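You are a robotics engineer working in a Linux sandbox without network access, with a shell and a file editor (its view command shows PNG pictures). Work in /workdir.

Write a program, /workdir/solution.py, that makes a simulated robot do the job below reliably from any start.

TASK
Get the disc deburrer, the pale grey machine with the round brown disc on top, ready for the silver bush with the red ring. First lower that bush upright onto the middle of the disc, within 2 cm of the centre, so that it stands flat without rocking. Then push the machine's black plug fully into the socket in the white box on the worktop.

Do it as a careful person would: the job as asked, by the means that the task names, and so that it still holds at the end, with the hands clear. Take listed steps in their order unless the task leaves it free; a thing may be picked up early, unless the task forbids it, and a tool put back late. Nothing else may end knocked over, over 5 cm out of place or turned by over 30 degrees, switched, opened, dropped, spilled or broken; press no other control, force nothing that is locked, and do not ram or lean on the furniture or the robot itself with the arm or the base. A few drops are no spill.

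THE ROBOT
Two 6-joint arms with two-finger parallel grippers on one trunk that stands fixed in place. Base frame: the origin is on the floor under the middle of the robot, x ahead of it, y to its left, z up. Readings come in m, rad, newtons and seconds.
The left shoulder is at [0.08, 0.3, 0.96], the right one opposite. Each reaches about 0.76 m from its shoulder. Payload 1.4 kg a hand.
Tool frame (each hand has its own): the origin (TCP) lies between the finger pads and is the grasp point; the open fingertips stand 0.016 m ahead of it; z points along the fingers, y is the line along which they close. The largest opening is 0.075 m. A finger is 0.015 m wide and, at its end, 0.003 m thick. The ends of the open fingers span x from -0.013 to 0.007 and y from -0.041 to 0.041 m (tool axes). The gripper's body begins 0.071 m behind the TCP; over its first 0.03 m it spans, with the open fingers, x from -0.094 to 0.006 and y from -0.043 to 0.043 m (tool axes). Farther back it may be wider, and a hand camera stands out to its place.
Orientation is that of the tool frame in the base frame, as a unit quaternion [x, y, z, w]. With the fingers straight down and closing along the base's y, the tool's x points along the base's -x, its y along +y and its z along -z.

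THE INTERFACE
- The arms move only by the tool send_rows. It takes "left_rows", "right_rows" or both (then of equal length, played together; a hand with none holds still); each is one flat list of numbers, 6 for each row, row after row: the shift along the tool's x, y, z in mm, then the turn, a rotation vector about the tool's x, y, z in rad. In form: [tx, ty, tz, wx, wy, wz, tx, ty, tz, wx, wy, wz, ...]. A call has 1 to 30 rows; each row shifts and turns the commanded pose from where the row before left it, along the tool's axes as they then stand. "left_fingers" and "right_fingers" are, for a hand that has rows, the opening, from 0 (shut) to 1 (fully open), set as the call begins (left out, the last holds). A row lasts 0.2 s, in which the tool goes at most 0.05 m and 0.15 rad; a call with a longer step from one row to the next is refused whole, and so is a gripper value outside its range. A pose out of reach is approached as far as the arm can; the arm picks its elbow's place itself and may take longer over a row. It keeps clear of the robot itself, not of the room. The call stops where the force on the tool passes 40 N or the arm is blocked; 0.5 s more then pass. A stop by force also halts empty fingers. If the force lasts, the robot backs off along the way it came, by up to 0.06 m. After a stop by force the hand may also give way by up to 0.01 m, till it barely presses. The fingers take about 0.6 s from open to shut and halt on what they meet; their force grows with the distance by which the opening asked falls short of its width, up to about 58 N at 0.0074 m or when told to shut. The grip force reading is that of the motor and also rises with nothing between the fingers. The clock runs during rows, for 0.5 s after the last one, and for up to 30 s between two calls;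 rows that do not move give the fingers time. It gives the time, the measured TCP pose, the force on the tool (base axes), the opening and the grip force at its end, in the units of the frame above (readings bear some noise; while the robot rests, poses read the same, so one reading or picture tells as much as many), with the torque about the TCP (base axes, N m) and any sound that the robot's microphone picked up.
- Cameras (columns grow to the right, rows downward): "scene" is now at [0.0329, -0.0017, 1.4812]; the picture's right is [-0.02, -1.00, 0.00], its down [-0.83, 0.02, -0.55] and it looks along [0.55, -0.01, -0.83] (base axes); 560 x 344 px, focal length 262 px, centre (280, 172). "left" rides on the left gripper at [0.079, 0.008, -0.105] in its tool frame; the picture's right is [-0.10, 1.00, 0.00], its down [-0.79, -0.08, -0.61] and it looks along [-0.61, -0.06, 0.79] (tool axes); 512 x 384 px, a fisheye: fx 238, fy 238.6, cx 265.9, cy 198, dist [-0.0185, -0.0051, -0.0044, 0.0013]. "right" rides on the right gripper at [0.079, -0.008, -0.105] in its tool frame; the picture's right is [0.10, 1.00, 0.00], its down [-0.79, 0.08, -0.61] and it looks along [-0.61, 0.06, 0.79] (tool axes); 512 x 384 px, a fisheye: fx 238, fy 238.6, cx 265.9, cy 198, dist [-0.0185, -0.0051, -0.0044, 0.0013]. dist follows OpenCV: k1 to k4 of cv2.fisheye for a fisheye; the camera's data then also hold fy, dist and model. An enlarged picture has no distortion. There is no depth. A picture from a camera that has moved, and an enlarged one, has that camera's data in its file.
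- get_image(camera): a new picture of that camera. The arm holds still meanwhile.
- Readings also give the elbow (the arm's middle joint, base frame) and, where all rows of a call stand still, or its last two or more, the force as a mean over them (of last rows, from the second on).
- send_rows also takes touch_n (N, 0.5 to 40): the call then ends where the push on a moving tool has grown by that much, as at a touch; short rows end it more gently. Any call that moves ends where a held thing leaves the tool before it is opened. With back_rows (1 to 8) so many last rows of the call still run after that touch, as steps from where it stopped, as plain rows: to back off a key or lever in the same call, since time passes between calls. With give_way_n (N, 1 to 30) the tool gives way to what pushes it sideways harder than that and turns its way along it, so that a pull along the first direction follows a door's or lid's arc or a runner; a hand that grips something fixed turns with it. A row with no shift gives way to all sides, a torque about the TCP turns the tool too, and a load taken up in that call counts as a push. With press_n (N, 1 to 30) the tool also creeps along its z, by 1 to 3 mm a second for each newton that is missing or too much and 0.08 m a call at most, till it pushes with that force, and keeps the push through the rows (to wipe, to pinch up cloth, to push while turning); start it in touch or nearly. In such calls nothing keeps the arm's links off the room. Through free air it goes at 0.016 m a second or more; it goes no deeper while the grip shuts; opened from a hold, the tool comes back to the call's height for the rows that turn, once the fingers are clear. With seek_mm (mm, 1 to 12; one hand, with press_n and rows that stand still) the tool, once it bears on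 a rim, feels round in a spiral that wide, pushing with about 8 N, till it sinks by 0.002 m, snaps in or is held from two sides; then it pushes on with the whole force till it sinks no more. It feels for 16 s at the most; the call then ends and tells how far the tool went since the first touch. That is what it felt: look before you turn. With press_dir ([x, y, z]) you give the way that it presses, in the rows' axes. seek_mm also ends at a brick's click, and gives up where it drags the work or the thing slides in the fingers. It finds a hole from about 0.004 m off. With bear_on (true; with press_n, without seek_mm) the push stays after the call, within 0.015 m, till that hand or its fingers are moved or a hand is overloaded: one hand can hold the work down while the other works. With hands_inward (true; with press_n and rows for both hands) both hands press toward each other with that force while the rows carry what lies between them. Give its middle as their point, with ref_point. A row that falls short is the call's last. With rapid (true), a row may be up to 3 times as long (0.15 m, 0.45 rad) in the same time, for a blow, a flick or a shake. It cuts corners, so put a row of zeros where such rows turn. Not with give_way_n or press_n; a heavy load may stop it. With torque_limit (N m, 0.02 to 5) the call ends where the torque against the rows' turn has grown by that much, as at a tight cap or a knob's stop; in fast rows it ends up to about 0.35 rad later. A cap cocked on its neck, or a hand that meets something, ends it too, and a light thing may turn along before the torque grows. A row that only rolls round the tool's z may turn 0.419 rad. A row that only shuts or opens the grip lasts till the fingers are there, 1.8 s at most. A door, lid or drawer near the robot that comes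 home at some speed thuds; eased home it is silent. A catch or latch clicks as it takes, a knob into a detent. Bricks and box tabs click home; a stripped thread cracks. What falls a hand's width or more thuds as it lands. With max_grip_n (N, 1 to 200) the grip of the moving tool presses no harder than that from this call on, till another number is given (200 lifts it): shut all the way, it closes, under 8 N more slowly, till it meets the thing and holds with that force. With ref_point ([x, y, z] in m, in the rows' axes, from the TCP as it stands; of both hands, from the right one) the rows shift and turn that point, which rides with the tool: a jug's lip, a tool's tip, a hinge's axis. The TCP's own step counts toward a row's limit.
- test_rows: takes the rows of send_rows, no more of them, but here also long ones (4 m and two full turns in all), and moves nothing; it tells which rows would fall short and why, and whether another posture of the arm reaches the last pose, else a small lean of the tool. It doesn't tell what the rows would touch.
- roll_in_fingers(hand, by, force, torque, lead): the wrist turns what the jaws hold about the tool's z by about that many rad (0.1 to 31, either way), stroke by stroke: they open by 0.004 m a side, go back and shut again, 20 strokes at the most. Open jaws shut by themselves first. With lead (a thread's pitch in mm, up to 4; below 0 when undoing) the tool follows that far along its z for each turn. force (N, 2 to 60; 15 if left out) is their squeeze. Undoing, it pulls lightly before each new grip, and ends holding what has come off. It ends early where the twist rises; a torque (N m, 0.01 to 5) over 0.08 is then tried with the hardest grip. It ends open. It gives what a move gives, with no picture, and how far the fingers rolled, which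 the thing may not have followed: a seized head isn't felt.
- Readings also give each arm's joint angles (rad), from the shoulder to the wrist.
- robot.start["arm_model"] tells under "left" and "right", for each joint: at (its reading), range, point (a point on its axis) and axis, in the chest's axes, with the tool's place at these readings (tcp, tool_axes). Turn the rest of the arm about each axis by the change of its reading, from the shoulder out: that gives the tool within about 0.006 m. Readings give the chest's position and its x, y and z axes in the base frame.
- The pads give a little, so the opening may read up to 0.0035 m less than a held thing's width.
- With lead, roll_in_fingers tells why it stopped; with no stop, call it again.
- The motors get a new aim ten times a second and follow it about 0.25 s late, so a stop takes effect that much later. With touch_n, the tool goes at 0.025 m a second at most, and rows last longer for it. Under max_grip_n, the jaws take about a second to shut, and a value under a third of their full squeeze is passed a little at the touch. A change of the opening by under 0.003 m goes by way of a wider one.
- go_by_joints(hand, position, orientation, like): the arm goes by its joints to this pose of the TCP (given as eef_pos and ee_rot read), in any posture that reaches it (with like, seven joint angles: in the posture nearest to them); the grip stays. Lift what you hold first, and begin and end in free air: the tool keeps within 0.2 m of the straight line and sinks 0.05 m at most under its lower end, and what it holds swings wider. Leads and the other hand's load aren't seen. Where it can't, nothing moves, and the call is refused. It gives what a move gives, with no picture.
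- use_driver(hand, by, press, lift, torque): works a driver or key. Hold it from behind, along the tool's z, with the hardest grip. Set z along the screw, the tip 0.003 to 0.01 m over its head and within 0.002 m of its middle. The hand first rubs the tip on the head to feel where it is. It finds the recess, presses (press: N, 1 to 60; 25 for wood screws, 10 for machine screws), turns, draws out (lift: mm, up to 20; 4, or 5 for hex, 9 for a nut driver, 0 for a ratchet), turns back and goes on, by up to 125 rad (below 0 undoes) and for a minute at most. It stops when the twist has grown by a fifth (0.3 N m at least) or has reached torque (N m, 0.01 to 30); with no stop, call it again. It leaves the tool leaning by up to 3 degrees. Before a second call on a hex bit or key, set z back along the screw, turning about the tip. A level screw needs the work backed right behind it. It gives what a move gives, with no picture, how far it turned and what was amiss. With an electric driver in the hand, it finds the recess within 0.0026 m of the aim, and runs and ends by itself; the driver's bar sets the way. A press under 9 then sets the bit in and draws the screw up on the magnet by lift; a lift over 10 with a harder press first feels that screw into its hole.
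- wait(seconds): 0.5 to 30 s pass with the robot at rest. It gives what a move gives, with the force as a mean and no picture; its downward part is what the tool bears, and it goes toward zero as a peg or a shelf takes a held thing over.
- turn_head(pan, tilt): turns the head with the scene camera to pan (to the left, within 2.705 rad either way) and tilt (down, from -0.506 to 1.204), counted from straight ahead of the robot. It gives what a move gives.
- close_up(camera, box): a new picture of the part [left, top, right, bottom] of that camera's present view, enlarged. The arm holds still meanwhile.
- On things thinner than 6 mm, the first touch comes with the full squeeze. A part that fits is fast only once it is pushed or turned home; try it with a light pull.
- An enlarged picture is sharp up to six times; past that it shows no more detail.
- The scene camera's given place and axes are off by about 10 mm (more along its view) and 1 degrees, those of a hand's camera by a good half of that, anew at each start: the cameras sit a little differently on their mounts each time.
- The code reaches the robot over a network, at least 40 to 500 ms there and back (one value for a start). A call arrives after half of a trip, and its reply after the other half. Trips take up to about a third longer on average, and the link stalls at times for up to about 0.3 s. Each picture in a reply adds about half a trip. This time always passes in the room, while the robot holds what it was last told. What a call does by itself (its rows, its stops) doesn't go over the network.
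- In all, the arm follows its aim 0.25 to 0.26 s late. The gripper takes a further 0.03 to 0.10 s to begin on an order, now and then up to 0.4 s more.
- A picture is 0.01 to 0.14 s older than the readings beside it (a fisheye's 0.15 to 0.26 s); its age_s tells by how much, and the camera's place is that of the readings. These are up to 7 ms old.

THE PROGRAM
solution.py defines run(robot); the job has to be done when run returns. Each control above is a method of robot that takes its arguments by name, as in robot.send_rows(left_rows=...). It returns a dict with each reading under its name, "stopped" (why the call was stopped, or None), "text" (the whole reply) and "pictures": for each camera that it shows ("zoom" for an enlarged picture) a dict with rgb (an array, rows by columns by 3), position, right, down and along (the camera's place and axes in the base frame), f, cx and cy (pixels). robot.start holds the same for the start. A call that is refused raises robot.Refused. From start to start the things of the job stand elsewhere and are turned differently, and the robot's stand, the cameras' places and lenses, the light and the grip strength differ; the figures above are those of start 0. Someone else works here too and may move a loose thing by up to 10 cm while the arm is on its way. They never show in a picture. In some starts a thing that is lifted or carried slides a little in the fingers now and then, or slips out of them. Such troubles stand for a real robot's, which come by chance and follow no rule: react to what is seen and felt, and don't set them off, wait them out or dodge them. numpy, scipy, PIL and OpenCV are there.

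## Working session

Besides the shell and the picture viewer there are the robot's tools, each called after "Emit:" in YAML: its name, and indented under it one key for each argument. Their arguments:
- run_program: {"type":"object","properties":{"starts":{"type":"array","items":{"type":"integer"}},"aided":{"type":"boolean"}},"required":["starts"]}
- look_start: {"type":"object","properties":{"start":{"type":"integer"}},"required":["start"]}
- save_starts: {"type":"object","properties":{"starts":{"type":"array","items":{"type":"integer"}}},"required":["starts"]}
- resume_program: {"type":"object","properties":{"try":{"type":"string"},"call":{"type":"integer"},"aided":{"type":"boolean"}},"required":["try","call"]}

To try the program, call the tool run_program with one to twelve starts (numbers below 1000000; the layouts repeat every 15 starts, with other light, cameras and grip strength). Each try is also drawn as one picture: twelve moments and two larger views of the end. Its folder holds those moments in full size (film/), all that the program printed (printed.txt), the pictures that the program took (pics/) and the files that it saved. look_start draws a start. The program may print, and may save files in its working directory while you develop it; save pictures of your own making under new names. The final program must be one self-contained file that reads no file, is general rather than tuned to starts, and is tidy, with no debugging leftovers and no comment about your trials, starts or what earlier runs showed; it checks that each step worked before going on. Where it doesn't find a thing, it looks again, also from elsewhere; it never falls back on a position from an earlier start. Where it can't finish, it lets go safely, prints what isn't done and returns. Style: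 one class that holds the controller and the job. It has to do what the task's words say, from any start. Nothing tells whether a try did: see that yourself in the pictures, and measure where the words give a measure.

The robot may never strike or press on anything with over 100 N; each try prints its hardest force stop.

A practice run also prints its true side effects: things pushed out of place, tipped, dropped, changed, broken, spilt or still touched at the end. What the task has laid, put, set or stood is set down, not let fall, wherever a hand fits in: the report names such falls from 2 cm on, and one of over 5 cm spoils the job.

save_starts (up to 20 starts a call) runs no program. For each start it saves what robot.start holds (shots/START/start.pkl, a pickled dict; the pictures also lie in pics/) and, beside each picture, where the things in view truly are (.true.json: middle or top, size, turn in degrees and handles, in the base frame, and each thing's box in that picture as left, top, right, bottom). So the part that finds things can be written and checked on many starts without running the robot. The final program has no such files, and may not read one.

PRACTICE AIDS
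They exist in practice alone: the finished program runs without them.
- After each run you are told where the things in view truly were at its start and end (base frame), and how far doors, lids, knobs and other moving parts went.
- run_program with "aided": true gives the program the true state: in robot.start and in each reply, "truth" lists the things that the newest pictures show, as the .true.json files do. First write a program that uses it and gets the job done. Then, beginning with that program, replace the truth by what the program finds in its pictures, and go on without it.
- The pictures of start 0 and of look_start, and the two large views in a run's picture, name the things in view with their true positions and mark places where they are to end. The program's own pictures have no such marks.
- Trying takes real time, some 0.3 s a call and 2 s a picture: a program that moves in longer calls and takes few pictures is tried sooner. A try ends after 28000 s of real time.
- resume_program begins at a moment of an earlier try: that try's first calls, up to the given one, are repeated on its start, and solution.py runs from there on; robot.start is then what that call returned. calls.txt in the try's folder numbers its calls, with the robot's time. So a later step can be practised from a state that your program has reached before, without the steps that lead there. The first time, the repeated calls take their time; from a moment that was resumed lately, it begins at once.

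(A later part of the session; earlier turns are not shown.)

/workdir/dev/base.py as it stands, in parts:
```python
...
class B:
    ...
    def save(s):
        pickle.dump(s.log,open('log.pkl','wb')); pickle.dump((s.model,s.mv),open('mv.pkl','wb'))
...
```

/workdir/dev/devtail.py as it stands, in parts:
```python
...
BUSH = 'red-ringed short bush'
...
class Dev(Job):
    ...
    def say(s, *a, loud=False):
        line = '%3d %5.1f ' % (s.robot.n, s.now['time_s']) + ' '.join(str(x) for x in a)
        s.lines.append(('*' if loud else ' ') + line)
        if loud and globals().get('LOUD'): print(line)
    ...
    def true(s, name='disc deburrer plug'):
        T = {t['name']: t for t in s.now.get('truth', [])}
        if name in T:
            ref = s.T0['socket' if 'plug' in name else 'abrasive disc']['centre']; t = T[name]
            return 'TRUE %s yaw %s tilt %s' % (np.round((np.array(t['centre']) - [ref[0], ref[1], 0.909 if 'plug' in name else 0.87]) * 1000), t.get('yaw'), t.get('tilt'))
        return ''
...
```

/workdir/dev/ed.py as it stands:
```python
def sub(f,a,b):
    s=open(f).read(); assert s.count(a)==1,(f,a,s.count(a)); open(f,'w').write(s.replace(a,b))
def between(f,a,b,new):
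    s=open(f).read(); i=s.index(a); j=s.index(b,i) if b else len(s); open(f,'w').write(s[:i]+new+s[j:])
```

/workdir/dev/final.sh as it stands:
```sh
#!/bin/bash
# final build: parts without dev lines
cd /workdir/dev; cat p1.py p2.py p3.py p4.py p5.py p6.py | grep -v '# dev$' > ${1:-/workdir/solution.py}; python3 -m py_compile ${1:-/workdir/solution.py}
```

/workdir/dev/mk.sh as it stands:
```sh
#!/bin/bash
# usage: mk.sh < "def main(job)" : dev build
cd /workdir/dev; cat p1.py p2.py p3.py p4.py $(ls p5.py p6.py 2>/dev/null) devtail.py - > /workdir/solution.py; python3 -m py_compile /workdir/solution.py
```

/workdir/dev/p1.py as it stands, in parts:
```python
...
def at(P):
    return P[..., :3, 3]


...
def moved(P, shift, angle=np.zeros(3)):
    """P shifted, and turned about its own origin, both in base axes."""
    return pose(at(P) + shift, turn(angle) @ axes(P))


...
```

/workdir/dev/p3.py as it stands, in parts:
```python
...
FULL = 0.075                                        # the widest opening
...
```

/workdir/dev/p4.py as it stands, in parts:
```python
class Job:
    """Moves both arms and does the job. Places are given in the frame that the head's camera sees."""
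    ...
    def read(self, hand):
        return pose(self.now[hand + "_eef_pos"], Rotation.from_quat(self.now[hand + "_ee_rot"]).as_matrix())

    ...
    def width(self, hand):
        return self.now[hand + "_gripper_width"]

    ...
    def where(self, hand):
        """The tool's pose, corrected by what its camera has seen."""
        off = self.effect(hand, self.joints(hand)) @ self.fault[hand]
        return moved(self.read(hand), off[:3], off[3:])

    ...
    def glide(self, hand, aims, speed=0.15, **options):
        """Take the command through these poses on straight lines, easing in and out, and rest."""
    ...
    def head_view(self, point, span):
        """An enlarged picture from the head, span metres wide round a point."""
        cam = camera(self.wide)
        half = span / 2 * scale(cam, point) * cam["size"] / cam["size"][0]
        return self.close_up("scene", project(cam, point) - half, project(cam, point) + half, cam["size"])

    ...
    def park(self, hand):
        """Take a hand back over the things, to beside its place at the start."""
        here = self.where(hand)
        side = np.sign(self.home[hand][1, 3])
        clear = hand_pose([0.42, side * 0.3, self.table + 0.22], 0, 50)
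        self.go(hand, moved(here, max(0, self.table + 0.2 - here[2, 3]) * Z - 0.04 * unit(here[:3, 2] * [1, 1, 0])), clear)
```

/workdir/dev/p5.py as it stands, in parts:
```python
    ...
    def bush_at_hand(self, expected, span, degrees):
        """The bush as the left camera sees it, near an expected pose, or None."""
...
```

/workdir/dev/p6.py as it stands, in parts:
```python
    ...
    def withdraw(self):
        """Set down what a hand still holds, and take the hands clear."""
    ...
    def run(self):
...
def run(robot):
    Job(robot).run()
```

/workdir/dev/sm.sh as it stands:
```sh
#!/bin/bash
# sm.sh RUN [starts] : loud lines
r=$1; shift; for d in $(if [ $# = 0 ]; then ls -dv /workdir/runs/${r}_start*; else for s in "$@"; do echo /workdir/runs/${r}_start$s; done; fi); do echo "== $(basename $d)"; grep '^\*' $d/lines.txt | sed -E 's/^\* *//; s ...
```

Emit:
run_program:
  starts: [1,4,0]
  aided: true

```text
start 1: the program crashed; ended at 122 s after 61 calls; force stops 0; side effects: none; picture: runs/081_start1/film.png
truly, at the start (base frame, m): red-ringed short bush middle [0.561, 0.149, 0.899], turned 23.0 degrees; abrasive disc middle [0.647, 0.0, 0.961], turned to 0.0 degrees (shut 0.0, open 360.0); disc deburrer plug middle [0.68, -0.16, 0.891], turned -9.0 degrees; socket middle [0.607, -0.147, 0.898], turned 90.0 degrees; reject bin middle [0.69, 0.26, 0.915], turned 90.0 degrees; disc deburrer cord middle [0.689, -0.145, 0.889]; suction head middle [0.645, -0.53, 0.89], turned 90.0 degrees; vent button middle [0.645, -0.53, 0.922], slid to -0.0 (shut 0.0, open 0.003)
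truly, at the end (base frame, m): red-ringed short bush middle [0.648, 0.0, 0.995], turned 27.0 degrees; abrasive disc middle [0.647, 0.0, 0.961], turned to -0.0 degrees (shut 0.0, open 360.0); disc deburrer plug middle [0.68, -0.16, 0.891], turned -9.0 degrees; socket middle [0.607, -0.147, 0.898], turned 90.0 degrees; reject bin middle [0.69, 0.26, 0.915], turned 90.0 degrees; vent button middle [0.645, -0.53, 0.922], slid to -0.0 (shut 0.0, open 0.003); disc deburrer cord middle [0.689, -0.145, 0.889]; suction head middle [0.645, -0.53, 0.89], turned 90.0 degrees
truly, parts that move: abrasive disc turns from 0 (shut) to 360 (open) degrees: 0 at the start, 0 to 0 on the way, -0 at the end; vent button slides from 0 (shut) to 3 (open) mm: -0 at the start, -0 to -0 on the way, -0 at the end; parts scale tare button slides from 0 (shut) to 2 (open) mm: -0 at the start, -0 to -0 on the way, -0 at the end
Stopped: test. Not done: standing the bush on the disc; pushing the plug into its socket.
Traceback (most recent call last):
  File "solution.py", line 1763, in run
    job.dump()
    ~~~~~~~~^^
  File "solution.py", line 1731, in dump
    _pk.dump(dict(log=_LOG, pics=_PICS, state=state), open('log.pkl', 'wb'))
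    ~~~~~~~~^^^^^^^^^^^^^^^^^^^^^^^^^^^^^^^^^^^^^^^^^^^^^^^^^^^^^^^^^^^^^^^^
AttributeError: Can't get local object 'main.<locals>.fail'

start 4: the program crashed; ended at 0 s after 0 calls; force stops 0; side effects: none; picture: runs/081_start4/film.png
truly, at the start (base frame, m): red-ringed short bush middle [0.515, 0.197, 0.899], turned 65.0 degrees; abrasive disc middle [0.597, 0.05, 0.961], turned to 0.0 degrees (shut 0.0, open 360.0); disc deburrer plug middle [0.646, -0.088, 0.891], turned 89.0 degrees; socket middle [0.557, -0.097, 0.898], turned 90.0 degrees; reject bin middle [0.64, 0.31, 0.915], turned 90.0 degrees; suction head middle [0.595, -0.48, 0.89], turned 90.0 degrees; vent button middle [0.595, -0.48, 0.922], slid to -0.0 (shut 0.0, open 0.003); disc deburrer cord middle [0.66, -0.081, 0.886]; black nest plate middle [0.499, -0.687, 0.8], turned 90.0 degrees
truly, at the end (base frame, m): red-ringed short bush middle [0.515, 0.197, 0.899], turned 65.0 degrees; abrasive disc middle [0.597, 0.05, 0.961], turned to 0.0 degrees (shut 0.0, open 360.0); disc deburrer plug middle [0.646, -0.088, 0.891], turned 89.0 degrees; socket middle [0.557, -0.097, 0.898], turned 90.0 degrees; reject bin middle [0.64, 0.31, 0.915], turned 90.0 degrees; suction head middle [0.595, -0.48, 0.89], turned 90.0 degrees; vent button middle [0.595, -0.48, 0.922], slid to -0.0 (shut 0.0, open 0.003); disc deburrer cord middle [0.66, -0.081, 0.886]; black nest plate middle [0.499, -0.687, 0.8], turned 90.0 degrees
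truly, parts that move: abrasive disc turns from 0 (shut) to 360 (open) degrees: 0 at the start, 0 to 0 on the way, 0 at the end; vent button slides from 0 (shut) to 3 (open) mm: -0 at the start, -0 to -0 on the way, -0 at the end
Stopped: maximum recursion depth exceeded. Not done: standing the bush on the disc; pushing the plug into its socket.
CRASH AttributeError("'Dev' object has no attribute 'machine'")
Traceback (most recent call last):
  File "solution.py", line 1763, in run
    job.dump()
    ~~~~~~~~^^
  File "solution.py", line 1731, in dump
    _pk.dump(dict(log=_LOG, pics=_PICS, state=state), open('log.pkl', 'wb'))
    ~~~~~~~~^^^^^^^^^^^^^^^^^^^^^^^^^^^^^^^^^^^^^^^^^^^^^^^^^^^^^^^^^^^^^^^^
_pickle.PicklingError: Can't pickle <class '<run_path>.Dev'>: import of module '<run_path>' failed

start 0: the program crashed; ended at 129 s after 59 calls; force stops 0; side effects: deburrer plug was not pressed home; picture: runs/081_start0/film.png
truly, at the start (base frame, m): red-ringed short bush middle [0.512, 0.123, 0.899], turned 118.0 degrees; abrasive disc middle [0.597, 0.0, 0.961], turned to 0.0 degrees (shut 0.0, open 360.0); disc deburrer plug middle [0.632, -0.117, 0.891], turned -1.0 degrees; socket middle [0.557, -0.147, 0.898], turned 90.0 degrees; reject bin middle [0.64, 0.26, 0.915], turned 90.0 degrees; disc deburrer cord middle [0.642, -0.142, 0.889]; suction head middle [0.595, -0.53, 0.89], turned 90.0 degrees; vent button middle [0.595, -0.53, 0.922], slid to -0.0 (shut 0.0, open 0.003); machined bush middle [0.8, -0.142, 0.902], turned 90.0 degrees; finished part carrier middle [0.8, -0.11, 0.876], turned 90.0 degrees
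truly, at the end (base frame, m): red-ringed short bush middle [0.512, 0.123, 0.899], turned 118.0 degrees; abrasive disc middle [0.597, 0.0, 0.961], turned to 0.0 degrees (shut 0.0, open 360.0); disc deburrer plug middle [0.631, -0.117, 0.891], turned -3.0 degrees; socket middle [0.557, -0.147, 0.898], turned 90.0 degrees; reject bin middle [0.64, 0.26, 0.915], turned 90.0 degrees; vent button middle [0.595, -0.53, 0.922], slid to -0.0 (shut 0.0, open 0.003); suction head middle [0.595, -0.53, 0.89], turned 90.0 degrees; disc deburrer cord middle [0.641, -0.142, 0.889]
truly, parts that move: abrasive disc turns from 0 (shut) to 360 (open) degrees: 0 at the start, 0 to 0 on the way, 0 at the end; vent button slides from 0 (shut) to 3 (open) mm: -0 at the start, -0 to -0 on the way, -0 at the end
Stopped: test. Not done: pushing the plug into its socket.
Traceback (most recent call last):
  File "solution.py", line 1763, in run
    job.dump()
    ~~~~~~~~^^
  File "solution.py", line 1731, in dump
    _pk.dump(dict(log=_LOG, pics=_PICS, state=state), open('log.pkl', 'wb'))
    ~~~~~~~~^^^^^^^^^^^^^^^^^^^^^^^^^^^^^^^^^^^^^^^^^^^^^^^^^^^^^^^^^^^^^^^^
AttributeError: Can't get local object 'main.<locals>.<lambda>'
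```

```bash
cd /workdir/runs; tail -9 081_start0/calls.txt | cut -c1-260; tail -9 081_start1/calls.txt | cut -c1-260; ls 081_start0 081_start0/film
```

```text
51 106.8 s send_rows
52 108.4 s send_rows
53 109.8 s send_rows
54 111.6 s send_rows
55 114.8 s send_rows
56 117.8 s send_rows
57 124.6 s send_rows
58 128.2 s send_rows
59 128.4 s close_up
53 96.8 s send_rows
54 99.1 s send_rows
55 101.8 s send_rows
56 105.9 s send_rows
57 112.8 s send_rows
58 114.2 s send_rows
59 117.7 s send_rows
60 121.0 s send_rows
61 121.5 s close_up
081_start0:
calls.txt
film
film.png
log.pkl
pics
printed.txt
solution.py

081_start0/film:
00_0s.png
01_9s.png
02_15s.png
03_28s.png
04_54s.png
05_59s.png
06_80s.png
07_85s.png
08_97s.png
09_108s.png
10_115s.png
11_129s.png
```

```bash
cd /workdir/dev; python3 - <<'EOF'
from ed import *
between('p6.py','    def withdraw(self):','    def run(self):','''    def withdraw(self):
        """Lower what a hand still holds till it rests on something, let go, and take the hands clear."""
        for hand in self.arm:
            if self.now[hand + "_gripper_force"] > 10 and self.width(hand) > 0.015:
                for _ in range(30):
                    if self.aim[hand][2, 3] < self.read(hand)[2, 3] - 0.012 or self.where(hand)[2, 3] < self.table + 0.01:
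                        break
                    self.glide(hand, [moved(self.aim[hand], -0.008 * Z)], 0.04)
                self.let_go(hand, FULL, 0.05)
            if self.boxes:
                self.park(hand)

''')
EOF
cat > exp_w.py <<'EOF'
def main(job):
    def fail(s, *a, **k):
        s.say('before', s.true(BUSH), s.true(), s.now['left_gripper_force'], s.now['right_gripper_force'], loud=True)
        raise ValueError('test')
    real = Job.let_go
    def let_go(s, *a):
        s.head_view(at(s.machine), 0.5); s.say('let go', s.true(BUSH), s.true(), loud=True); real(s, *a)
    Dev.let_go = let_go
    if job.T0[BUSH]['centre'][1] > 0.135:
        Dev.bush_at_hand = lambda s, *a: fail(s) if s.tag == 'held' else Job.bush_at_hand(s, *a)
    else:
        Dev.stand_bush = lambda s: None
        Dev.put_plug = fail
    job.run()
    job.head_view(at(job.machine), 0.5)
    job.say('after', job.true(BUSH), job.true(), loud=True)
EOF
bash mk.sh < exp_w.py
```

```text
(no output)
```

Emit:
run_program:
  starts: [4,0]
  aided: true

```text
start 4: the program ran to its end; ended at 96 s after 59 calls; force stops 0; side effects: none; picture: runs/082_start4/film.png
truly, at the start (base frame, m): red-ringed short bush middle [0.515, 0.197, 0.899], turned 65.0 degrees; abrasive disc middle [0.597, 0.05, 0.961], turned to 0.0 degrees (shut 0.0, open 360.0); disc deburrer plug middle [0.646, -0.088, 0.891], turned 89.0 degrees; socket middle [0.557, -0.097, 0.898], turned 90.0 degrees; reject bin middle [0.64, 0.31, 0.915], turned 90.0 degrees; suction head middle [0.595, -0.48, 0.89], turned 90.0 degrees; vent button middle [0.595, -0.48, 0.922], slid to -0.0 (shut 0.0, open 0.003); disc deburrer cord middle [0.66, -0.081, 0.886]; black nest plate middle [0.499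, -0.687, 0.8], turned 90.0 degrees
truly, at the end (base frame, m): red-ringed short bush middle [0.585, 0.189, 0.899], turned 66.0 degrees; abrasive disc middle [0.597, 0.05, 0.961], turned to 0.0 degrees (shut 0.0, open 360.0); disc deburrer plug middle [0.646, -0.088, 0.891], turned 89.0 degrees; socket middle [0.557, -0.097, 0.898], turned 90.0 degrees; reject bin middle [0.645, 0.323, 0.915], turned 85.0 degrees; vent button middle [0.595, -0.48, 0.922], slid to -0.0 (shut 0.0, open 0.003); suction head middle [0.595, -0.48, 0.89], turned 90.0 degrees; disc deburrer cord middle [0.66, -0.081, 0.886]
truly, parts that move: abrasive disc turns from 0 (shut) to 360 (open) degrees: 0 at the start, 0 to 0 on the way, 0 at the end; vent button slides from 0 (shut) to 3 (open) mm: -0 at the start, -0 to -0 on the way, -0 at the end; parts scale tare button slides from 0 (shut) to 2 (open) mm: -0 at the start, -0 to -0 on the way, -0 at the end
Stopped: test. Not done: standing the bush on the disc; pushing the plug into its socket.

start 0: the program ran to its end; ended at 149 s after 66 calls; force stops 0; side effects: none; picture: runs/082_start0/film.png
truly, at the start (base frame, m): red-ringed short bush middle [0.512, 0.123, 0.899], turned 118.0 degrees; abrasive disc middle [0.597, 0.0, 0.961], turned to 0.0 degrees (shut 0.0, open 360.0); disc deburrer plug middle [0.632, -0.117, 0.891], turned -1.0 degrees; socket middle [0.557, -0.147, 0.898], turned 90.0 degrees; reject bin middle [0.64, 0.26, 0.915], turned 90.0 degrees; disc deburrer cord middle [0.642, -0.142, 0.889]; suction head middle [0.595, -0.53, 0.89], turned 90.0 degrees; vent button middle [0.595, -0.53, 0.922], slid to -0.0 (shut 0.0, open 0.003); machined bush middle [0.8, -0.142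, 0.902], turned 90.0 degrees; finished part carrier middle [0.8, -0.11, 0.876], turned 90.0 degrees
truly, at the end (base frame, m): red-ringed short bush middle [0.512, 0.123, 0.899], turned 118.0 degrees; abrasive disc middle [0.597, 0.0, 0.961], turned to 0.0 degrees (shut 0.0, open 360.0); disc deburrer plug middle [0.63, -0.117, 0.891], turned -2.0 degrees; socket middle [0.557, -0.147, 0.898], turned 90.0 degrees; reject bin middle [0.64, 0.26, 0.915], turned 90.0 degrees; vent button middle [0.595, -0.53, 0.922], slid to -0.0 (shut 0.0, open 0.003); suction head middle [0.595, -0.53, 0.89], turned 90.0 degrees; disc deburrer cord middle [0.64, -0.142, 0.889]
truly, parts that move: abrasive disc turns from 0 (shut) to 360 (open) degrees: 0 at the start, 0 to 0 on the way, 0 at the end; vent button slides from 0 (shut) to 3 (open) mm: -0 at the start, -0 to -0 on the way, -0 at the end
Stopped: test. Not done: pushing the plug into its socket.
```

```bash
cd /workdir/dev; bash sm.sh 082 | grep -E '==|before|let go|after|False'
```

```text
== 082_start0
51 before T [-85 123 29] yaw 118 tilt 0 TRUE [59 29 12] yaw -3 tilt 10 0.1 57.4
60 let go T [-85 123 29] yaw 118 tilt 0 TRUE [62 30 -1] yaw -3 tilt 12
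66 after T [-85 123 29] yaw 118 tilt 0 TRUE [73 30 -18] yaw -2 tilt 2
== 082_start4
32 before T [-20 141 149] yaw 65 tilt 2 TRUE [89 9 -18] yaw 89 tilt 3 49.7 0.1
52 let go T [-15 140 30] yaw 65 tilt 6 TRUE [89 9 -18] yaw 89 tilt 3
59 after T [-12 139 29] yaw 66 tilt 0 TRUE [89 9 -18] yaw 89 tilt 3
```

```bash
cd /workdir/dev; python3 - <<'EOF'
from ed import *
sub('p6.py','self.let_go(hand, FULL, 0.05)','self.let_go(hand, self.width(hand) + 0.012, 0.08)')
EOF
bash final.sh; mkdir -p old/v83; cp p?.py ../solution.py old/v83/; md5sum ../solution.py
```

```text
9c79a709853e38d104ddc50be64902ad  ../solution.py
```

Emit:
run_program:
  starts: [240,241,242,243,244,245,246,247,248,249,250,251]

```text
start 240: the program ran to its end; ended at 351 s after 166 calls; force stops 0; side effects: none; picture: runs/083_start240/film.png
truly, at the start (base frame, m): red-ringed short bush middle [0.512, 0.123, 0.899], turned 118.0 degrees; abrasive disc middle [0.597, 0.0, 0.961], turned to 0.0 degrees (shut 0.0, open 360.0); disc deburrer plug middle [0.632, -0.117, 0.891], turned -1.0 degrees; socket middle [0.557, -0.147, 0.898], turned 90.0 degrees; reject bin middle [0.64, 0.26, 0.915], turned 90.0 degrees; disc deburrer cord middle [0.642, -0.142, 0.889]; suction head middle [0.595, -0.53, 0.89], turned 90.0 degrees; vent button middle [0.595, -0.53, 0.922], slid to -0.0 (shut 0.0, open 0.003); machined bush middle [0.8, -0.142, 0.902], turned 90.0 degrees; finished part carrier middle [0.8, -0.11, 0.876], turned 90.0 degrees
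truly, at the end (base frame, m): red-ringed short bush middle [0.593, 0.002, 0.995], turned 149.0 degrees; abrasive disc middle [0.597, 0.0, 0.961], turned to 0.0 degrees (shut 0.0, open 360.0); disc deburrer plug middle [0.557, -0.147, 0.912], turned 90.0 degrees; socket middle [0.557, -0.147, 0.898], turned 90.0 degrees; reject bin middle [0.64, 0.26, 0.915], turned 90.0 degrees; disc deburrer cord middle [0.63, -0.134, 0.903]; vent button middle [0.595, -0.53, 0.922], slid to -0.0 (shut 0.0, open 0.003); suction head middle [0.595, -0.53, 0.89], turned 90.0 degrees; machined bush middle [0.8, -0.142, 0.902], turned 90.0 degrees
truly, parts that move: abrasive disc turns from 0 (shut) to 360 (open) degrees: 0 at the start, 0 to 0 on the way, 0 at the end; vent button slides from 0 (shut) to 3 (open) mm: -0 at the start, -0 to -0 on the way, -0 at the end; parts scale tare button slides from 0 (shut) to 2 (open) mm: -0 at the start, -0 to -0 on the way, -0 at the end
The bush stands on the middle of the disc, and the plug is in its socket.

start 241: the program ran to its end; ended at 320 s after 168 calls; force stops 1, the hardest at 40 N; side effects: none; picture: runs/083_start241/film.png
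truly, at the start (base frame, m): red-ringed short bush middle [0.561, 0.149, 0.899], turned 23.0 degrees; abrasive disc middle [0.647, 0.0, 0.961], turned to 0.0 degrees (shut 0.0, open 360.0); disc deburrer plug middle [0.68, -0.16, 0.891], turned -9.0 degrees; socket middle [0.607, -0.147, 0.898], turned 90.0 degrees; reject bin middle [0.69, 0.26, 0.915], turned 90.0 degrees; disc deburrer cord middle [0.689, -0.145, 0.889]; suction head middle [0.645, -0.53, 0.89], turned 90.0 degrees; vent button middle [0.645, -0.53, 0.922], slid to -0.0 (shut 0.0, open 0.003)
truly, at the end (base frame, m): red-ringed short bush middle [0.644, -0.001, 0.995], turned 8.0 degrees; abrasive disc middle [0.647, 0.0, 0.961], turned to 2.2 degrees (shut 0.0, open 360.0); disc deburrer plug middle [0.607, -0.147, 0.912], turned 90.0 degrees; socket middle [0.607, -0.147, 0.898], turned 90.0 degrees; reject bin middle [0.69, 0.26, 0.915], turned 90.0 degrees; disc deburrer cord middle [0.666, -0.121, 0.905]; vent button middle [0.645, -0.53, 0.922], slid to -0.0 (shut 0.0, open 0.003); suction head middle [0.645, -0.53, 0.89], turned 90.0 degrees
truly, parts that move: abrasive disc turns from 0 (shut) to 360 (open) degrees: 0 at the start, 0 to 2.2 on the way, 2.2 at the end; vent button slides from 0 (shut) to 3 (open) mm: -0 at the start, -0 to -0 on the way, -0 at the end; parts scale tare button slides from 0 (shut) to 2 (open) mm: -0 at the start, -0 to -0 on the way, -0 at the end
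The bush stands on the middle of the disc, and the plug is in its socket.

start 242: the program ran to its end; ended at 302 s after 159 calls; force stops 0; side effects: none; picture: runs/083_start242/film.png
truly, at the start (base frame, m): red-ringed short bush middle [0.558, 0.12, 0.899], turned -127.0 degrees; abrasive disc middle [0.597, 0.0, 0.961], turned to 0.0 degrees (shut 0.0, open 360.0); disc deburrer plug middle [0.666, -0.14, 0.891], turned 35.0 degrees; socket middle [0.557, -0.147, 0.898], turned 90.0 degrees; reject bin middle [0.64, 0.26, 0.915], turned 90.0 degrees; suction head middle [0.595, -0.53, 0.89], turned 90.0 degrees; vent button middle [0.595, -0.53, 0.922], slid to -0.0 (shut 0.0, open 0.003); disc deburrer cord middle [0.667, -0.144, 0.888]; machined bush middle [0.8, -0.142, 0.902], turned 90.0 degrees; finished part carrier middle [0.8, -0.11, 0.876], turned 90.0 degrees
truly, at the end (base frame, m): red-ringed short bush middle [0.596, 0.0, 0.995], turned -127.0 degrees; abrasive disc middle [0.597, 0.0, 0.961], turned to 0.0 degrees (shut 0.0, open 360.0); disc deburrer plug middle [0.557, -0.147, 0.912], turned 90.0 degrees; socket middle [0.557, -0.147, 0.898], turned 90.0 degrees; reject bin middle [0.64, 0.26, 0.915], turned 90.0 degrees; vent button middle [0.595, -0.53, 0.922], slid to -0.0 (shut 0.0, open 0.003); disc deburrer cord middle [0.622, -0.131, 0.894]; suction head middle [0.595, -0.53, 0.89], turned 90.0 degrees
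truly, parts that move: abrasive disc turns from 0 (shut) to 360 (open) degrees: 0 at the start, 0 to 0 on the way, 0 at the end; vent button slides from 0 (shut) to 3 (open) mm: -0 at the start, -0 to -0 on the way, -0 at the end; parts scale tare button slides from 0 (shut) to 2 (open) mm: -0 at the start, -0 to -0 on the way, -0 at the end
The bush stands on the middle of the disc, and the plug is in its socket.

start 243: the program ran to its end; ended at 367 s after 169 calls; force stops 0; side effects: none; picture: runs/083_start243/film.png
truly, at the start (base frame, m): red-ringed short bush middle [0.515, 0.207, 0.899], turned -164.0 degrees; abrasive disc middle [0.597, 0.05, 0.961], turned to 0.0 degrees (shut 0.0, open 360.0); disc deburrer plug middle [0.651, -0.085, 0.891], turned 25.0 degrees; socket middle [0.557, -0.097, 0.898], turned 90.0 degrees; reject bin middle [0.64, 0.31, 0.915], turned 90.0 degrees; suction head middle [0.595, -0.48, 0.89], turned 90.0 degrees; vent button middle [0.595, -0.48, 0.922], slid to -0.0 (shut 0.0, open 0.003); disc deburrer cord middle [0.653, -0.094, 0.887]; black nest plate middle [0.499, -0.687, 0.8], turned 90.0 degrees; machined bush middle [0.8, -0.092, 0.902], turned 90.0 degrees
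truly, at the end (base frame, m): red-ringed short bush middle [0.591, 0.052, 0.995], turned -164.0 degrees; abrasive disc middle [0.597, 0.05, 0.961], turned to 0.0 degrees (shut 0.0, open 360.0); disc deburrer plug middle [0.557, -0.097, 0.912], turned 90.0 degrees; socket middle [0.557, -0.097, 0.898], turned 90.0 degrees; reject bin middle [0.64, 0.31, 0.915], turned 90.0 degrees; vent button middle [0.595, -0.48, 0.922], slid to -0.0 (shut 0.0, open 0.003); suction head middle [0.595, -0.48, 0.89], turned 90.0 degrees; disc deburrer cord middle [0.621, -0.081, 0.894]
truly, parts that move: abrasive disc turns from 0 (shut) to 360 (open) degrees: 0 at the start, 0 to 0 on the way, 0 at the end; vent button slides from 0 (shut) to 3 (open) mm: -0 at the start, -0 to -0 on the way, -0 at the end; parts scale tare button slides from 0 (shut) to 2 (open) mm: -0 at the start, -0 to -0 on the way, -0 at the end
The bush stands on the middle of the disc, and the plug is in its socket.

start 244: the program ran to its end; ended at 292 s after 168 calls; force stops 0; side effects: none; picture: runs/083_start244/film.png
truly, at the start (base frame, m): red-ringed short bush middle [0.515, 0.197, 0.899], turned 65.0 degrees; abrasive disc middle [0.597, 0.05, 0.961], turned to 0.0 degrees (shut 0.0, open 360.0); disc deburrer plug middle [0.646, -0.088, 0.891], turned 89.0 degrees; socket middle [0.557, -0.097, 0.898], turned 90.0 degrees; reject bin middle [0.64, 0.31, 0.915], turned 90.0 degrees; suction head middle [0.595, -0.48, 0.89], turned 90.0 degrees; vent button middle [0.595, -0.48, 0.922], slid to -0.0 (shut 0.0, open 0.003); disc deburrer cord middle [0.66, -0.081, 0.886]; black nest plate middle [0.499, -0.687, 0.8], turned 90.0 degrees
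truly, at the end (base frame, m): red-ringed short bush middle [0.596, 0.049, 0.995], turned 60.0 degrees; abrasive disc middle [0.597, 0.05, 0.961], turned to 0.5 degrees (shut 0.0, open 360.0); disc deburrer plug middle [0.557, -0.097, 0.912], turned 90.0 degrees; socket middle [0.557, -0.097, 0.898], turned 90.0 degrees; reject bin middle [0.64, 0.31, 0.915], turned 90.0 degrees; vent button middle [0.595, -0.48, 0.922], slid to -0.0 (shut 0.0, open 0.003); suction head middle [0.595, -0.48, 0.89], turned 90.0 degrees; disc deburrer cord middle [0.618, -0.081, 0.894]
truly, parts that move: abrasive disc turns from 0 (shut) to 360 (open) degrees: 0 at the start, 0 to 0.5 on the way, 0.5 at the end; vent button slides from 0 (shut) to 3 (open) mm: -0 at the start, -0 to -0 on the way, -0 at the end; parts scale tare button slides from 0 (shut) to 2 (open) mm: -0 at the start, -0 to -0 on the way, -0 at the end
The bush stands on the middle of the disc, and the plug is in its socket.

start 245: the program ran to its end; ended at 562 s after 226 calls; force stops 0; side effects: none; picture: runs/083_start245/film.png
truly, at the start (base frame, m): red-ringed short bush middle [0.561, 0.119, 0.899], turned -80.0 degrees; abrasive disc middle [0.647, 0.0, 0.961], turned to 0.0 degrees (shut 0.0, open 360.0); disc deburrer plug middle [0.688, -0.166, 0.891], turned -129.0 degrees; socket middle [0.607, -0.147, 0.898], turned 90.0 degrees; reject bin middle [0.69, 0.26, 0.915], turned 90.0 degrees; disc deburrer cord middle [0.665, -0.113, 0.901]; suction head middle [0.645, -0.53, 0.89], turned 90.0 degrees; vent button middle [0.645, -0.53, 0.922], slid to -0.0 (shut 0.0, open 0.003)
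truly, at the end (base frame, m): red-ringed short bush middle [0.644, -0.001, 0.995], turned -60.0 degrees; abrasive disc middle [0.647, 0.0, 0.961], turned to -0.2 degrees (shut 0.0, open 360.0); disc deburrer plug middle [0.607, -0.147, 0.912], turned 90.0 degrees; socket middle [0.607, -0.147, 0.898], turned 90.0 degrees; reject bin middle [0.69, 0.26, 0.915], turned 90.0 degrees; vent button middle [0.645, -0.53, 0.922], slid to -0.0 (shut 0.0, open 0.003); disc deburrer cord middle [0.674, -0.12, 0.912]; suction head middle [0.645, -0.53, 0.89], turned 90.0 degrees
truly, parts that move: abrasive disc turns from 0 (shut) to 360 (open) degrees: 0 at the start, -0.2 to 0 on the way, -0.2 at the end; vent button slides from 0 (shut) to 3 (open) mm: -0 at the start, -0 to -0 on the way, -0 at the end; parts scale tare button slides from 0 (shut) to 2 (open) mm: -0 at the start, -0 to -0 on the way, -0 at the end
The bush stands on the middle of the disc, and the plug is in its socket.

start 246: the program ran to its end; ended at 457 s after 223 calls; force stops 0; side effects: none; picture: runs/083_start246/film.png
truly, at the start (base frame, m): red-ringed short bush middle [0.577, 0.139, 0.899], turned 96.0 degrees; abrasive disc middle [0.597, 0.0, 0.961], turned to 0.0 degrees (shut 0.0, open 360.0); disc deburrer plug middle [0.652, -0.14, 0.891], turned 154.0 degrees; socket middle [0.557, -0.147, 0.898], turned 90.0 degrees; reject bin middle [0.64, 0.26, 0.915], turned 90.0 degrees; suction head middle [0.595, -0.53, 0.89], turned 90.0 degrees; vent button middle [0.595, -0.53, 0.922], slid to -0.0 (shut 0.0, open 0.003); disc deburrer cord middle [0.656, -0.115, 0.887]; machined bush middle [0.8, -0.142, 0.902], turned 90.0 degrees; finished part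 carrier middle [0.8, -0.11, 0.876], turned 90.0 degrees
truly, at the end (base frame, m): red-ringed short bush middle [0.596, -0.001, 0.995], turned 76.0 degrees; abrasive disc middle [0.597, 0.0, 0.961], turned to 0.0 degrees (shut 0.0, open 360.0); disc deburrer plug middle [0.557, -0.147, 0.912], turned 90.0 degrees; socket middle [0.557, -0.147, 0.898], turned 90.0 degrees; reject bin middle [0.64, 0.26, 0.915], turned 90.0 degrees; disc deburrer cord middle [0.62, -0.131, 0.893]; vent button middle [0.595, -0.53, 0.922], slid to -0.0 (shut 0.0, open 0.003); suction head middle [0.595, -0.53, 0.89], turned 90.0 degrees; machined bush middle [0.8, -0.142, 0.902], turned 90.0 degrees
truly, parts that move: abrasive disc turns from 0 (shut) to 360 (open) degrees: 0 at the start, 0 to 0 on the way, 0 at the end; vent button slides from 0 (shut) to 3 (open) mm: -0 at the start, -0 to -0 on the way, -0 at the end; parts scale tare button slides from 0 (shut) to 2 (open) mm: -0 at the start, -0 to -0 on the way, -0 at the end
The bush stands on the middle of the disc, and the plug is in its socket.

start 247: the program ran to its end; ended at 320 s after 169 calls; force stops 1, the hardest at 44 N; side effects: none; picture: runs/083_start247/film.png
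truly, at the start (base frame, m): red-ringed short bush middle [0.556, 0.136, 0.899], turned 160.0 degrees; abrasive disc middle [0.597, 0.0, 0.961], turned to 0.0 degrees (shut 0.0, open 360.0); disc deburrer plug middle [0.629, -0.163, 0.891], turned 12.0 degrees; socket middle [0.557, -0.147, 0.898], turned 90.0 degrees; reject bin middle [0.64, 0.26, 0.915], turned 90.0 degrees; suction head middle [0.595, -0.53, 0.89], turned 90.0 degrees; vent button middle [0.595, -0.53, 0.922], slid to -0.0 (shut 0.0, open 0.003); machined bush middle [0.8, -0.142, 0.902], turned 90.0 degrees; finished part carrier middle [0.8, -0.11, 0.876], turned 90.0 degrees
truly, at the end (base frame, m): red-ringed short bush middle [0.592, 0.0, 0.995], turned 160.0 degrees; abrasive disc middle [0.597, 0.0, 0.961], turned to 0.7 degrees (shut 0.0, open 360.0); disc deburrer plug middle [0.557, -0.147, 0.912], turned 90.0 degrees; socket middle [0.557, -0.147, 0.898], turned 90.0 degrees; reject bin middle [0.64, 0.26, 0.915], turned 90.0 degrees; vent button middle [0.595, -0.53, 0.922], slid to -0.0 (shut 0.0, open 0.003); disc deburrer cord middle [0.624, -0.132, 0.892]; suction head middle [0.595, -0.53, 0.89], turned 90.0 degrees
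truly, parts that move: abrasive disc turns from 0 (shut) to 360 (open) degrees: 0 at the start, 0 to 0.7 on the way, 0.7 at the end; vent button slides from 0 (shut) to 3 (open) mm: -0 at the start, -0 to -0 on the way, -0 at the end; parts scale tare button slides from 0 (shut) to 2 (open) mm: -0 at the start, -0 to -0 on the way, -0 at the end
The bush stands on the middle of the disc, and the plug is in its socket.

start 248: the program ran to its end; ended at 297 s after 162 calls; force stops 0; side effects: none; picture: runs/083_start248/film.png
truly, at the start (base frame, m): red-ringed short bush middle [0.485, 0.13, 0.899], turned 33.0 degrees; abrasive disc middle [0.547, 0.0, 0.961], turned to 0.0 degrees (shut 0.0, open 360.0); disc deburrer plug middle [0.592, -0.152, 0.892], turned -133.0 degrees; socket middle [0.507, -0.147, 0.898], turned 90.0 degrees; disc deburrer cord middle [0.59, -0.129, 0.891]; suction head middle [0.545, -0.53, 0.89], turned 90.0 degrees; vent button middle [0.545, -0.53, 0.922], slid to -0.0 (shut 0.0, open 0.003); reject bin middle [0.59, 0.26, 0.915], turned 90.0 degrees; machined bush middle [0.75, -0.142, 0.902], turned 90.0 degrees; finished part carrier middle [0.75, -0.11, 0.876], turned 90.0 degrees; square cover plate middle [0.826, -0.31, 0.871], turned 86.0 degrees; square cover plate middle [0.828, -0.415, 0.871], turned 91.0 degrees; machined bush middle [0.818, -0.142, 0.902], turned 90.0 degrees
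truly, at the end (base frame, m): red-ringed short bush middle [0.54, 0.003, 0.995], turned 81.0 degrees; abrasive disc middle [0.547, 0.0, 0.961], turned to -0.4 degrees (shut 0.0, open 360.0); disc deburrer plug middle [0.507, -0.147, 0.912], turned 90.0 degrees; socket middle [0.507, -0.147, 0.898], turned 90.0 degrees; reject bin middle [0.59, 0.26, 0.915], turned 90.0 degrees; disc deburrer cord middle [0.579, -0.134, 0.9]; vent button middle [0.545, -0.53, 0.922], slid to -0.0 (shut 0.0, open 0.003); suction head middle [0.545, -0.53, 0.89], turned 90.0 degrees; machined bush middle [0.75, -0.142, 0.902], turned 90.0 degrees; finished part carrier middle [0.75, -0.11, 0.876], turned 90.0 degrees; lid middle [0.83, 0.27, 0.933], turned 90.0 degrees; square cover plate middle [0.826, -0.31, 0.871], turned 86.0 degrees; machined bush middle [0.818, -0.142, 0.902], turned 90.0 degrees; sample tin middle [0.83, 0.27, 0.9], turned 90.0 degrees
truly, parts that move: abrasive disc turns from 0 (shut) to 360 (open) degrees: 0 at the start, -0.4 to 0 on the way, -0.4 at the end; vent button slides from 0 (shut) to 3 (open) mm: -0 at the start, -0 to -0 on the way, -0 at the end; parts scale tare button slides from 0 (shut) to 2 (open) mm: -0 at the start, -0 to -0 on the way, -0 at the end
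The bush stands on the middle of the disc, and the plug is in its socket.

start 249: the program ran to its end; ended at 387 s after 189 calls; force stops 0; side effects: none; picture: runs/083_start249/film.png
truly, at the start (base frame, m): red-ringed short bush middle [0.541, 0.029, 0.899], turned 176.0 degrees; abrasive disc middle [0.597, -0.1, 0.961], turned to 0.0 degrees (shut 0.0, open 360.0); disc deburrer plug middle [0.66, -0.245, 0.891], turned -27.0 degrees; socket middle [0.557, -0.247, 0.898], turned 90.0 degrees; disc deburrer cord middle [0.649, -0.238, 0.887]; reject bin middle [0.64, 0.16, 0.915], turned 90.0 degrees; suction head middle [0.595, -0.63, 0.89], turned 90.0 degrees; vent button middle [0.595, -0.63, 0.922], slid to -0.0 (shut 0.0, open 0.003); machined bush middle [0.8, -0.242, 0.902], turned 90.0 degrees; finished part carrier middle [0.8, -0.21, 0.876], turned 90.0 degrees
truly, at the end (base frame, m): red-ringed short bush middle [0.595, -0.099, 0.995], turned -170.0 degrees; abrasive disc middle [0.597, -0.1, 0.961], turned to 0.1 degrees (shut 0.0, open 360.0); disc deburrer plug middle [0.557, -0.247, 0.912], turned 90.0 degrees; socket middle [0.557, -0.247, 0.898], turned 90.0 degrees; disc deburrer cord middle [0.616, -0.221, 0.905]; reject bin middle [0.64, 0.16, 0.915], turned 90.0 degrees; vent button middle [0.595, -0.63, 0.922], slid to -0.0 (shut 0.0, open 0.003); suction head middle [0.595, -0.63, 0.89], turned 90.0 degrees; machined bush middle [0.8, -0.242, 0.902], turned 90.0 degrees; finished part carrier middle [0.8, -0.21, 0.876], turned 90.0 degrees
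truly, parts that move: abrasive disc turns from 0 (shut) to 360 (open) degrees: 0 at the start, 0 to 0.1 on the way, 0.1 at the end; vent button slides from 0 (shut) to 3 (open) mm: -0 at the start, -0 to -0 on the way, -0 at the end; parts scale tare button slides from 0 (shut) to 2 (open) mm: -0 at the start, -0 to -0 on the way, -0 at the end
The bush stands on the middle of the disc, and the plug is in its socket.

start 250: the program ran to its end; ended at 421 s after 214 calls; force stops 0; side effects: none; picture: runs/083_start250/film.png
truly, at the start (base frame, m): red-ringed short bush middle [0.524, 0.077, 0.899], turned 143.0 degrees; abrasive disc middle [0.547, -0.05, 0.961], turned to 0.0 degrees (shut 0.0, open 360.0); disc deburrer plug middle [0.599, -0.232, 0.891], turned 114.0 degrees; socket middle [0.507, -0.197, 0.898], turned 90.0 degrees; disc deburrer cord middle [0.617, -0.189, 0.887]; reject bin middle [0.59, 0.21, 0.915], turned 90.0 degrees; suction head middle [0.545, -0.58, 0.89], turned 90.0 degrees; vent button middle [0.545, -0.58, 0.922], slid to -0.0 (shut 0.0, open 0.003); machined bush middle [0.75, -0.192, 0.902], turned 90.0 degrees; finished part carrier middle [0.75, -0.16, 0.876], turned 90.0 degrees; square cover plate middle [0.826, -0.36, 0.871], turned 86.0 degrees; machined bush middle [0.818, -0.192, 0.902], turned 90.0 degrees
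truly, at the end (base frame, m): red-ringed short bush middle [0.545, -0.049, 0.995], turned 146.0 degrees; abrasive disc middle [0.547, -0.05, 0.961], turned to 0.1 degrees (shut 0.0, open 360.0); disc deburrer plug middle [0.507, -0.197, 0.912], turned 90.0 degrees; socket middle [0.507, -0.197, 0.898], turned 90.0 degrees; reject bin middle [0.59, 0.21, 0.915], turned 90.0 degrees; disc deburrer cord middle [0.572, -0.181, 0.896]; vent button middle [0.545, -0.58, 0.922], slid to -0.0 (shut 0.0, open 0.003); suction head middle [0.545, -0.58, 0.89], turned 90.0 degrees; machined bush middle [0.75, -0.192, 0.902], turned 90.0 degrees; finished part carrier middle [0.75, -0.16, 0.876], turned 90.0 degrees
truly, parts that move: abrasive disc turns from 0 (shut) to 360 (open) degrees: 0 at the start, 0 to 0.1 on the way, 0.1 at the end; vent button slides from 0 (shut) to 3 (open) mm: -0 at the start, -0 to -0 on the way, -0 at the end; parts scale tare button slides from 0 (shut) to 2 (open) mm: -0 at the start, -0 to -0 on the way, -0 at the end
The bush stands on the middle of the disc, and the plug is in its socket.

start 251: the program ran to its end; ended at 590 s after 275 calls; force stops 0; side effects: none; picture: runs/083_start251/film.png
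truly, at the start (base frame, m): red-ringed short bush middle [0.511, 0.219, 0.899], turned 3.0 degrees; abrasive disc middle [0.597, 0.0, 0.961], turned to 0.0 degrees (shut 0.0, open 360.0); disc deburrer plug middle [0.666, -0.121, 0.891], turned -148.0 degrees; socket middle [0.557, -0.147, 0.898], turned 90.0 degrees; reject bin middle [0.64, 0.26, 0.915], turned 90.0 degrees; suction head middle [0.595, -0.53, 0.89], turned 90.0 degrees; disc deburrer cord middle [0.642, -0.119, 0.892]; vent button middle [0.595, -0.53, 0.922], slid to -0.0 (shut 0.0, open 0.003); machined bush middle [0.8, -0.142, 0.902], turned 90.0 degrees; finished part carrier middle [0.8, -0.11, 0.876], turned 90.0 degrees
truly, at the end (base frame, m): red-ringed short bush middle [0.594, -0.001, 0.995], turned 3.0 degrees; abrasive disc middle [0.597, 0.0, 0.961], turned to 0.3 degrees (shut 0.0, open 360.0); disc deburrer plug middle [0.557, -0.147, 0.912], turned 90.0 degrees; socket middle [0.557, -0.147, 0.898], turned 90.0 degrees; reject bin middle [0.64, 0.26, 0.915], turned 90.0 degrees; disc deburrer cord middle [0.613, -0.12, 0.907]; vent button middle [0.595, -0.53, 0.922], slid to -0.0 (shut 0.0, open 0.003); suction head middle [0.595, -0.53, 0.89], turned 90.0 degrees; machined bush middle [0.8, -0.142, 0.902], turned 90.0 degrees
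truly, parts that move: abrasive disc turns from 0 (shut) to 360 (open) degrees: 0 at the start, 0 to 0.4 on the way, 0.3 at the end; vent button slides from 0 (shut) to 3 (open) mm: -0 at the start, -0 to -0 on the way, -0 at the end; parts scale tare button slides from 0 (shut) to 2 (open) mm: -0 at the start, -0 to -0 on the way, -0 at the end
The bush stands on the middle of the disc, and the plug is in its socket.
```

```bash
cd /workdir; ls runs/083_start240/film runs/083_start240/pics | tail -22 | tr '\n' ' '; python3 - <<'EOF'
from PIL import Image, ImageDraw
import glob
ims=[]
for s in range(240,252):
    f=sorted(glob.glob(f'/workdir/runs/083_start{s}/pics/*.png'))[-1]
    im=Image.open(f).convert('RGB').resize((420,258)); ImageDraw.Draw(im).text((4,4),str(s),fill=(255,255,0)); ims.append(im)
W=Image.new('RGB',(420*3,258*4))
for k,im in enumerate(ims): W.paste(im,(420*(k%3),258*(k//3)))
W.save('/workdir/dev/t.png')
EOF
```

```text
167_zoom.json 167_zoom.png 168_zoom.json 168_zoom.png 173_zoom.json 173_zoom.png 185_zoom.json 185_zoom.png 186_zoom.json 186_zoom.png 187_zoom.json 187_zoom.png 191_zoom.json 191_zoom.png 192_zoom.json 192_zoom.png 193_zoom.json 193_zoom.png 196_zoom.json 196_zoom.png 197_zoom.json 197_zoom.png 
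```

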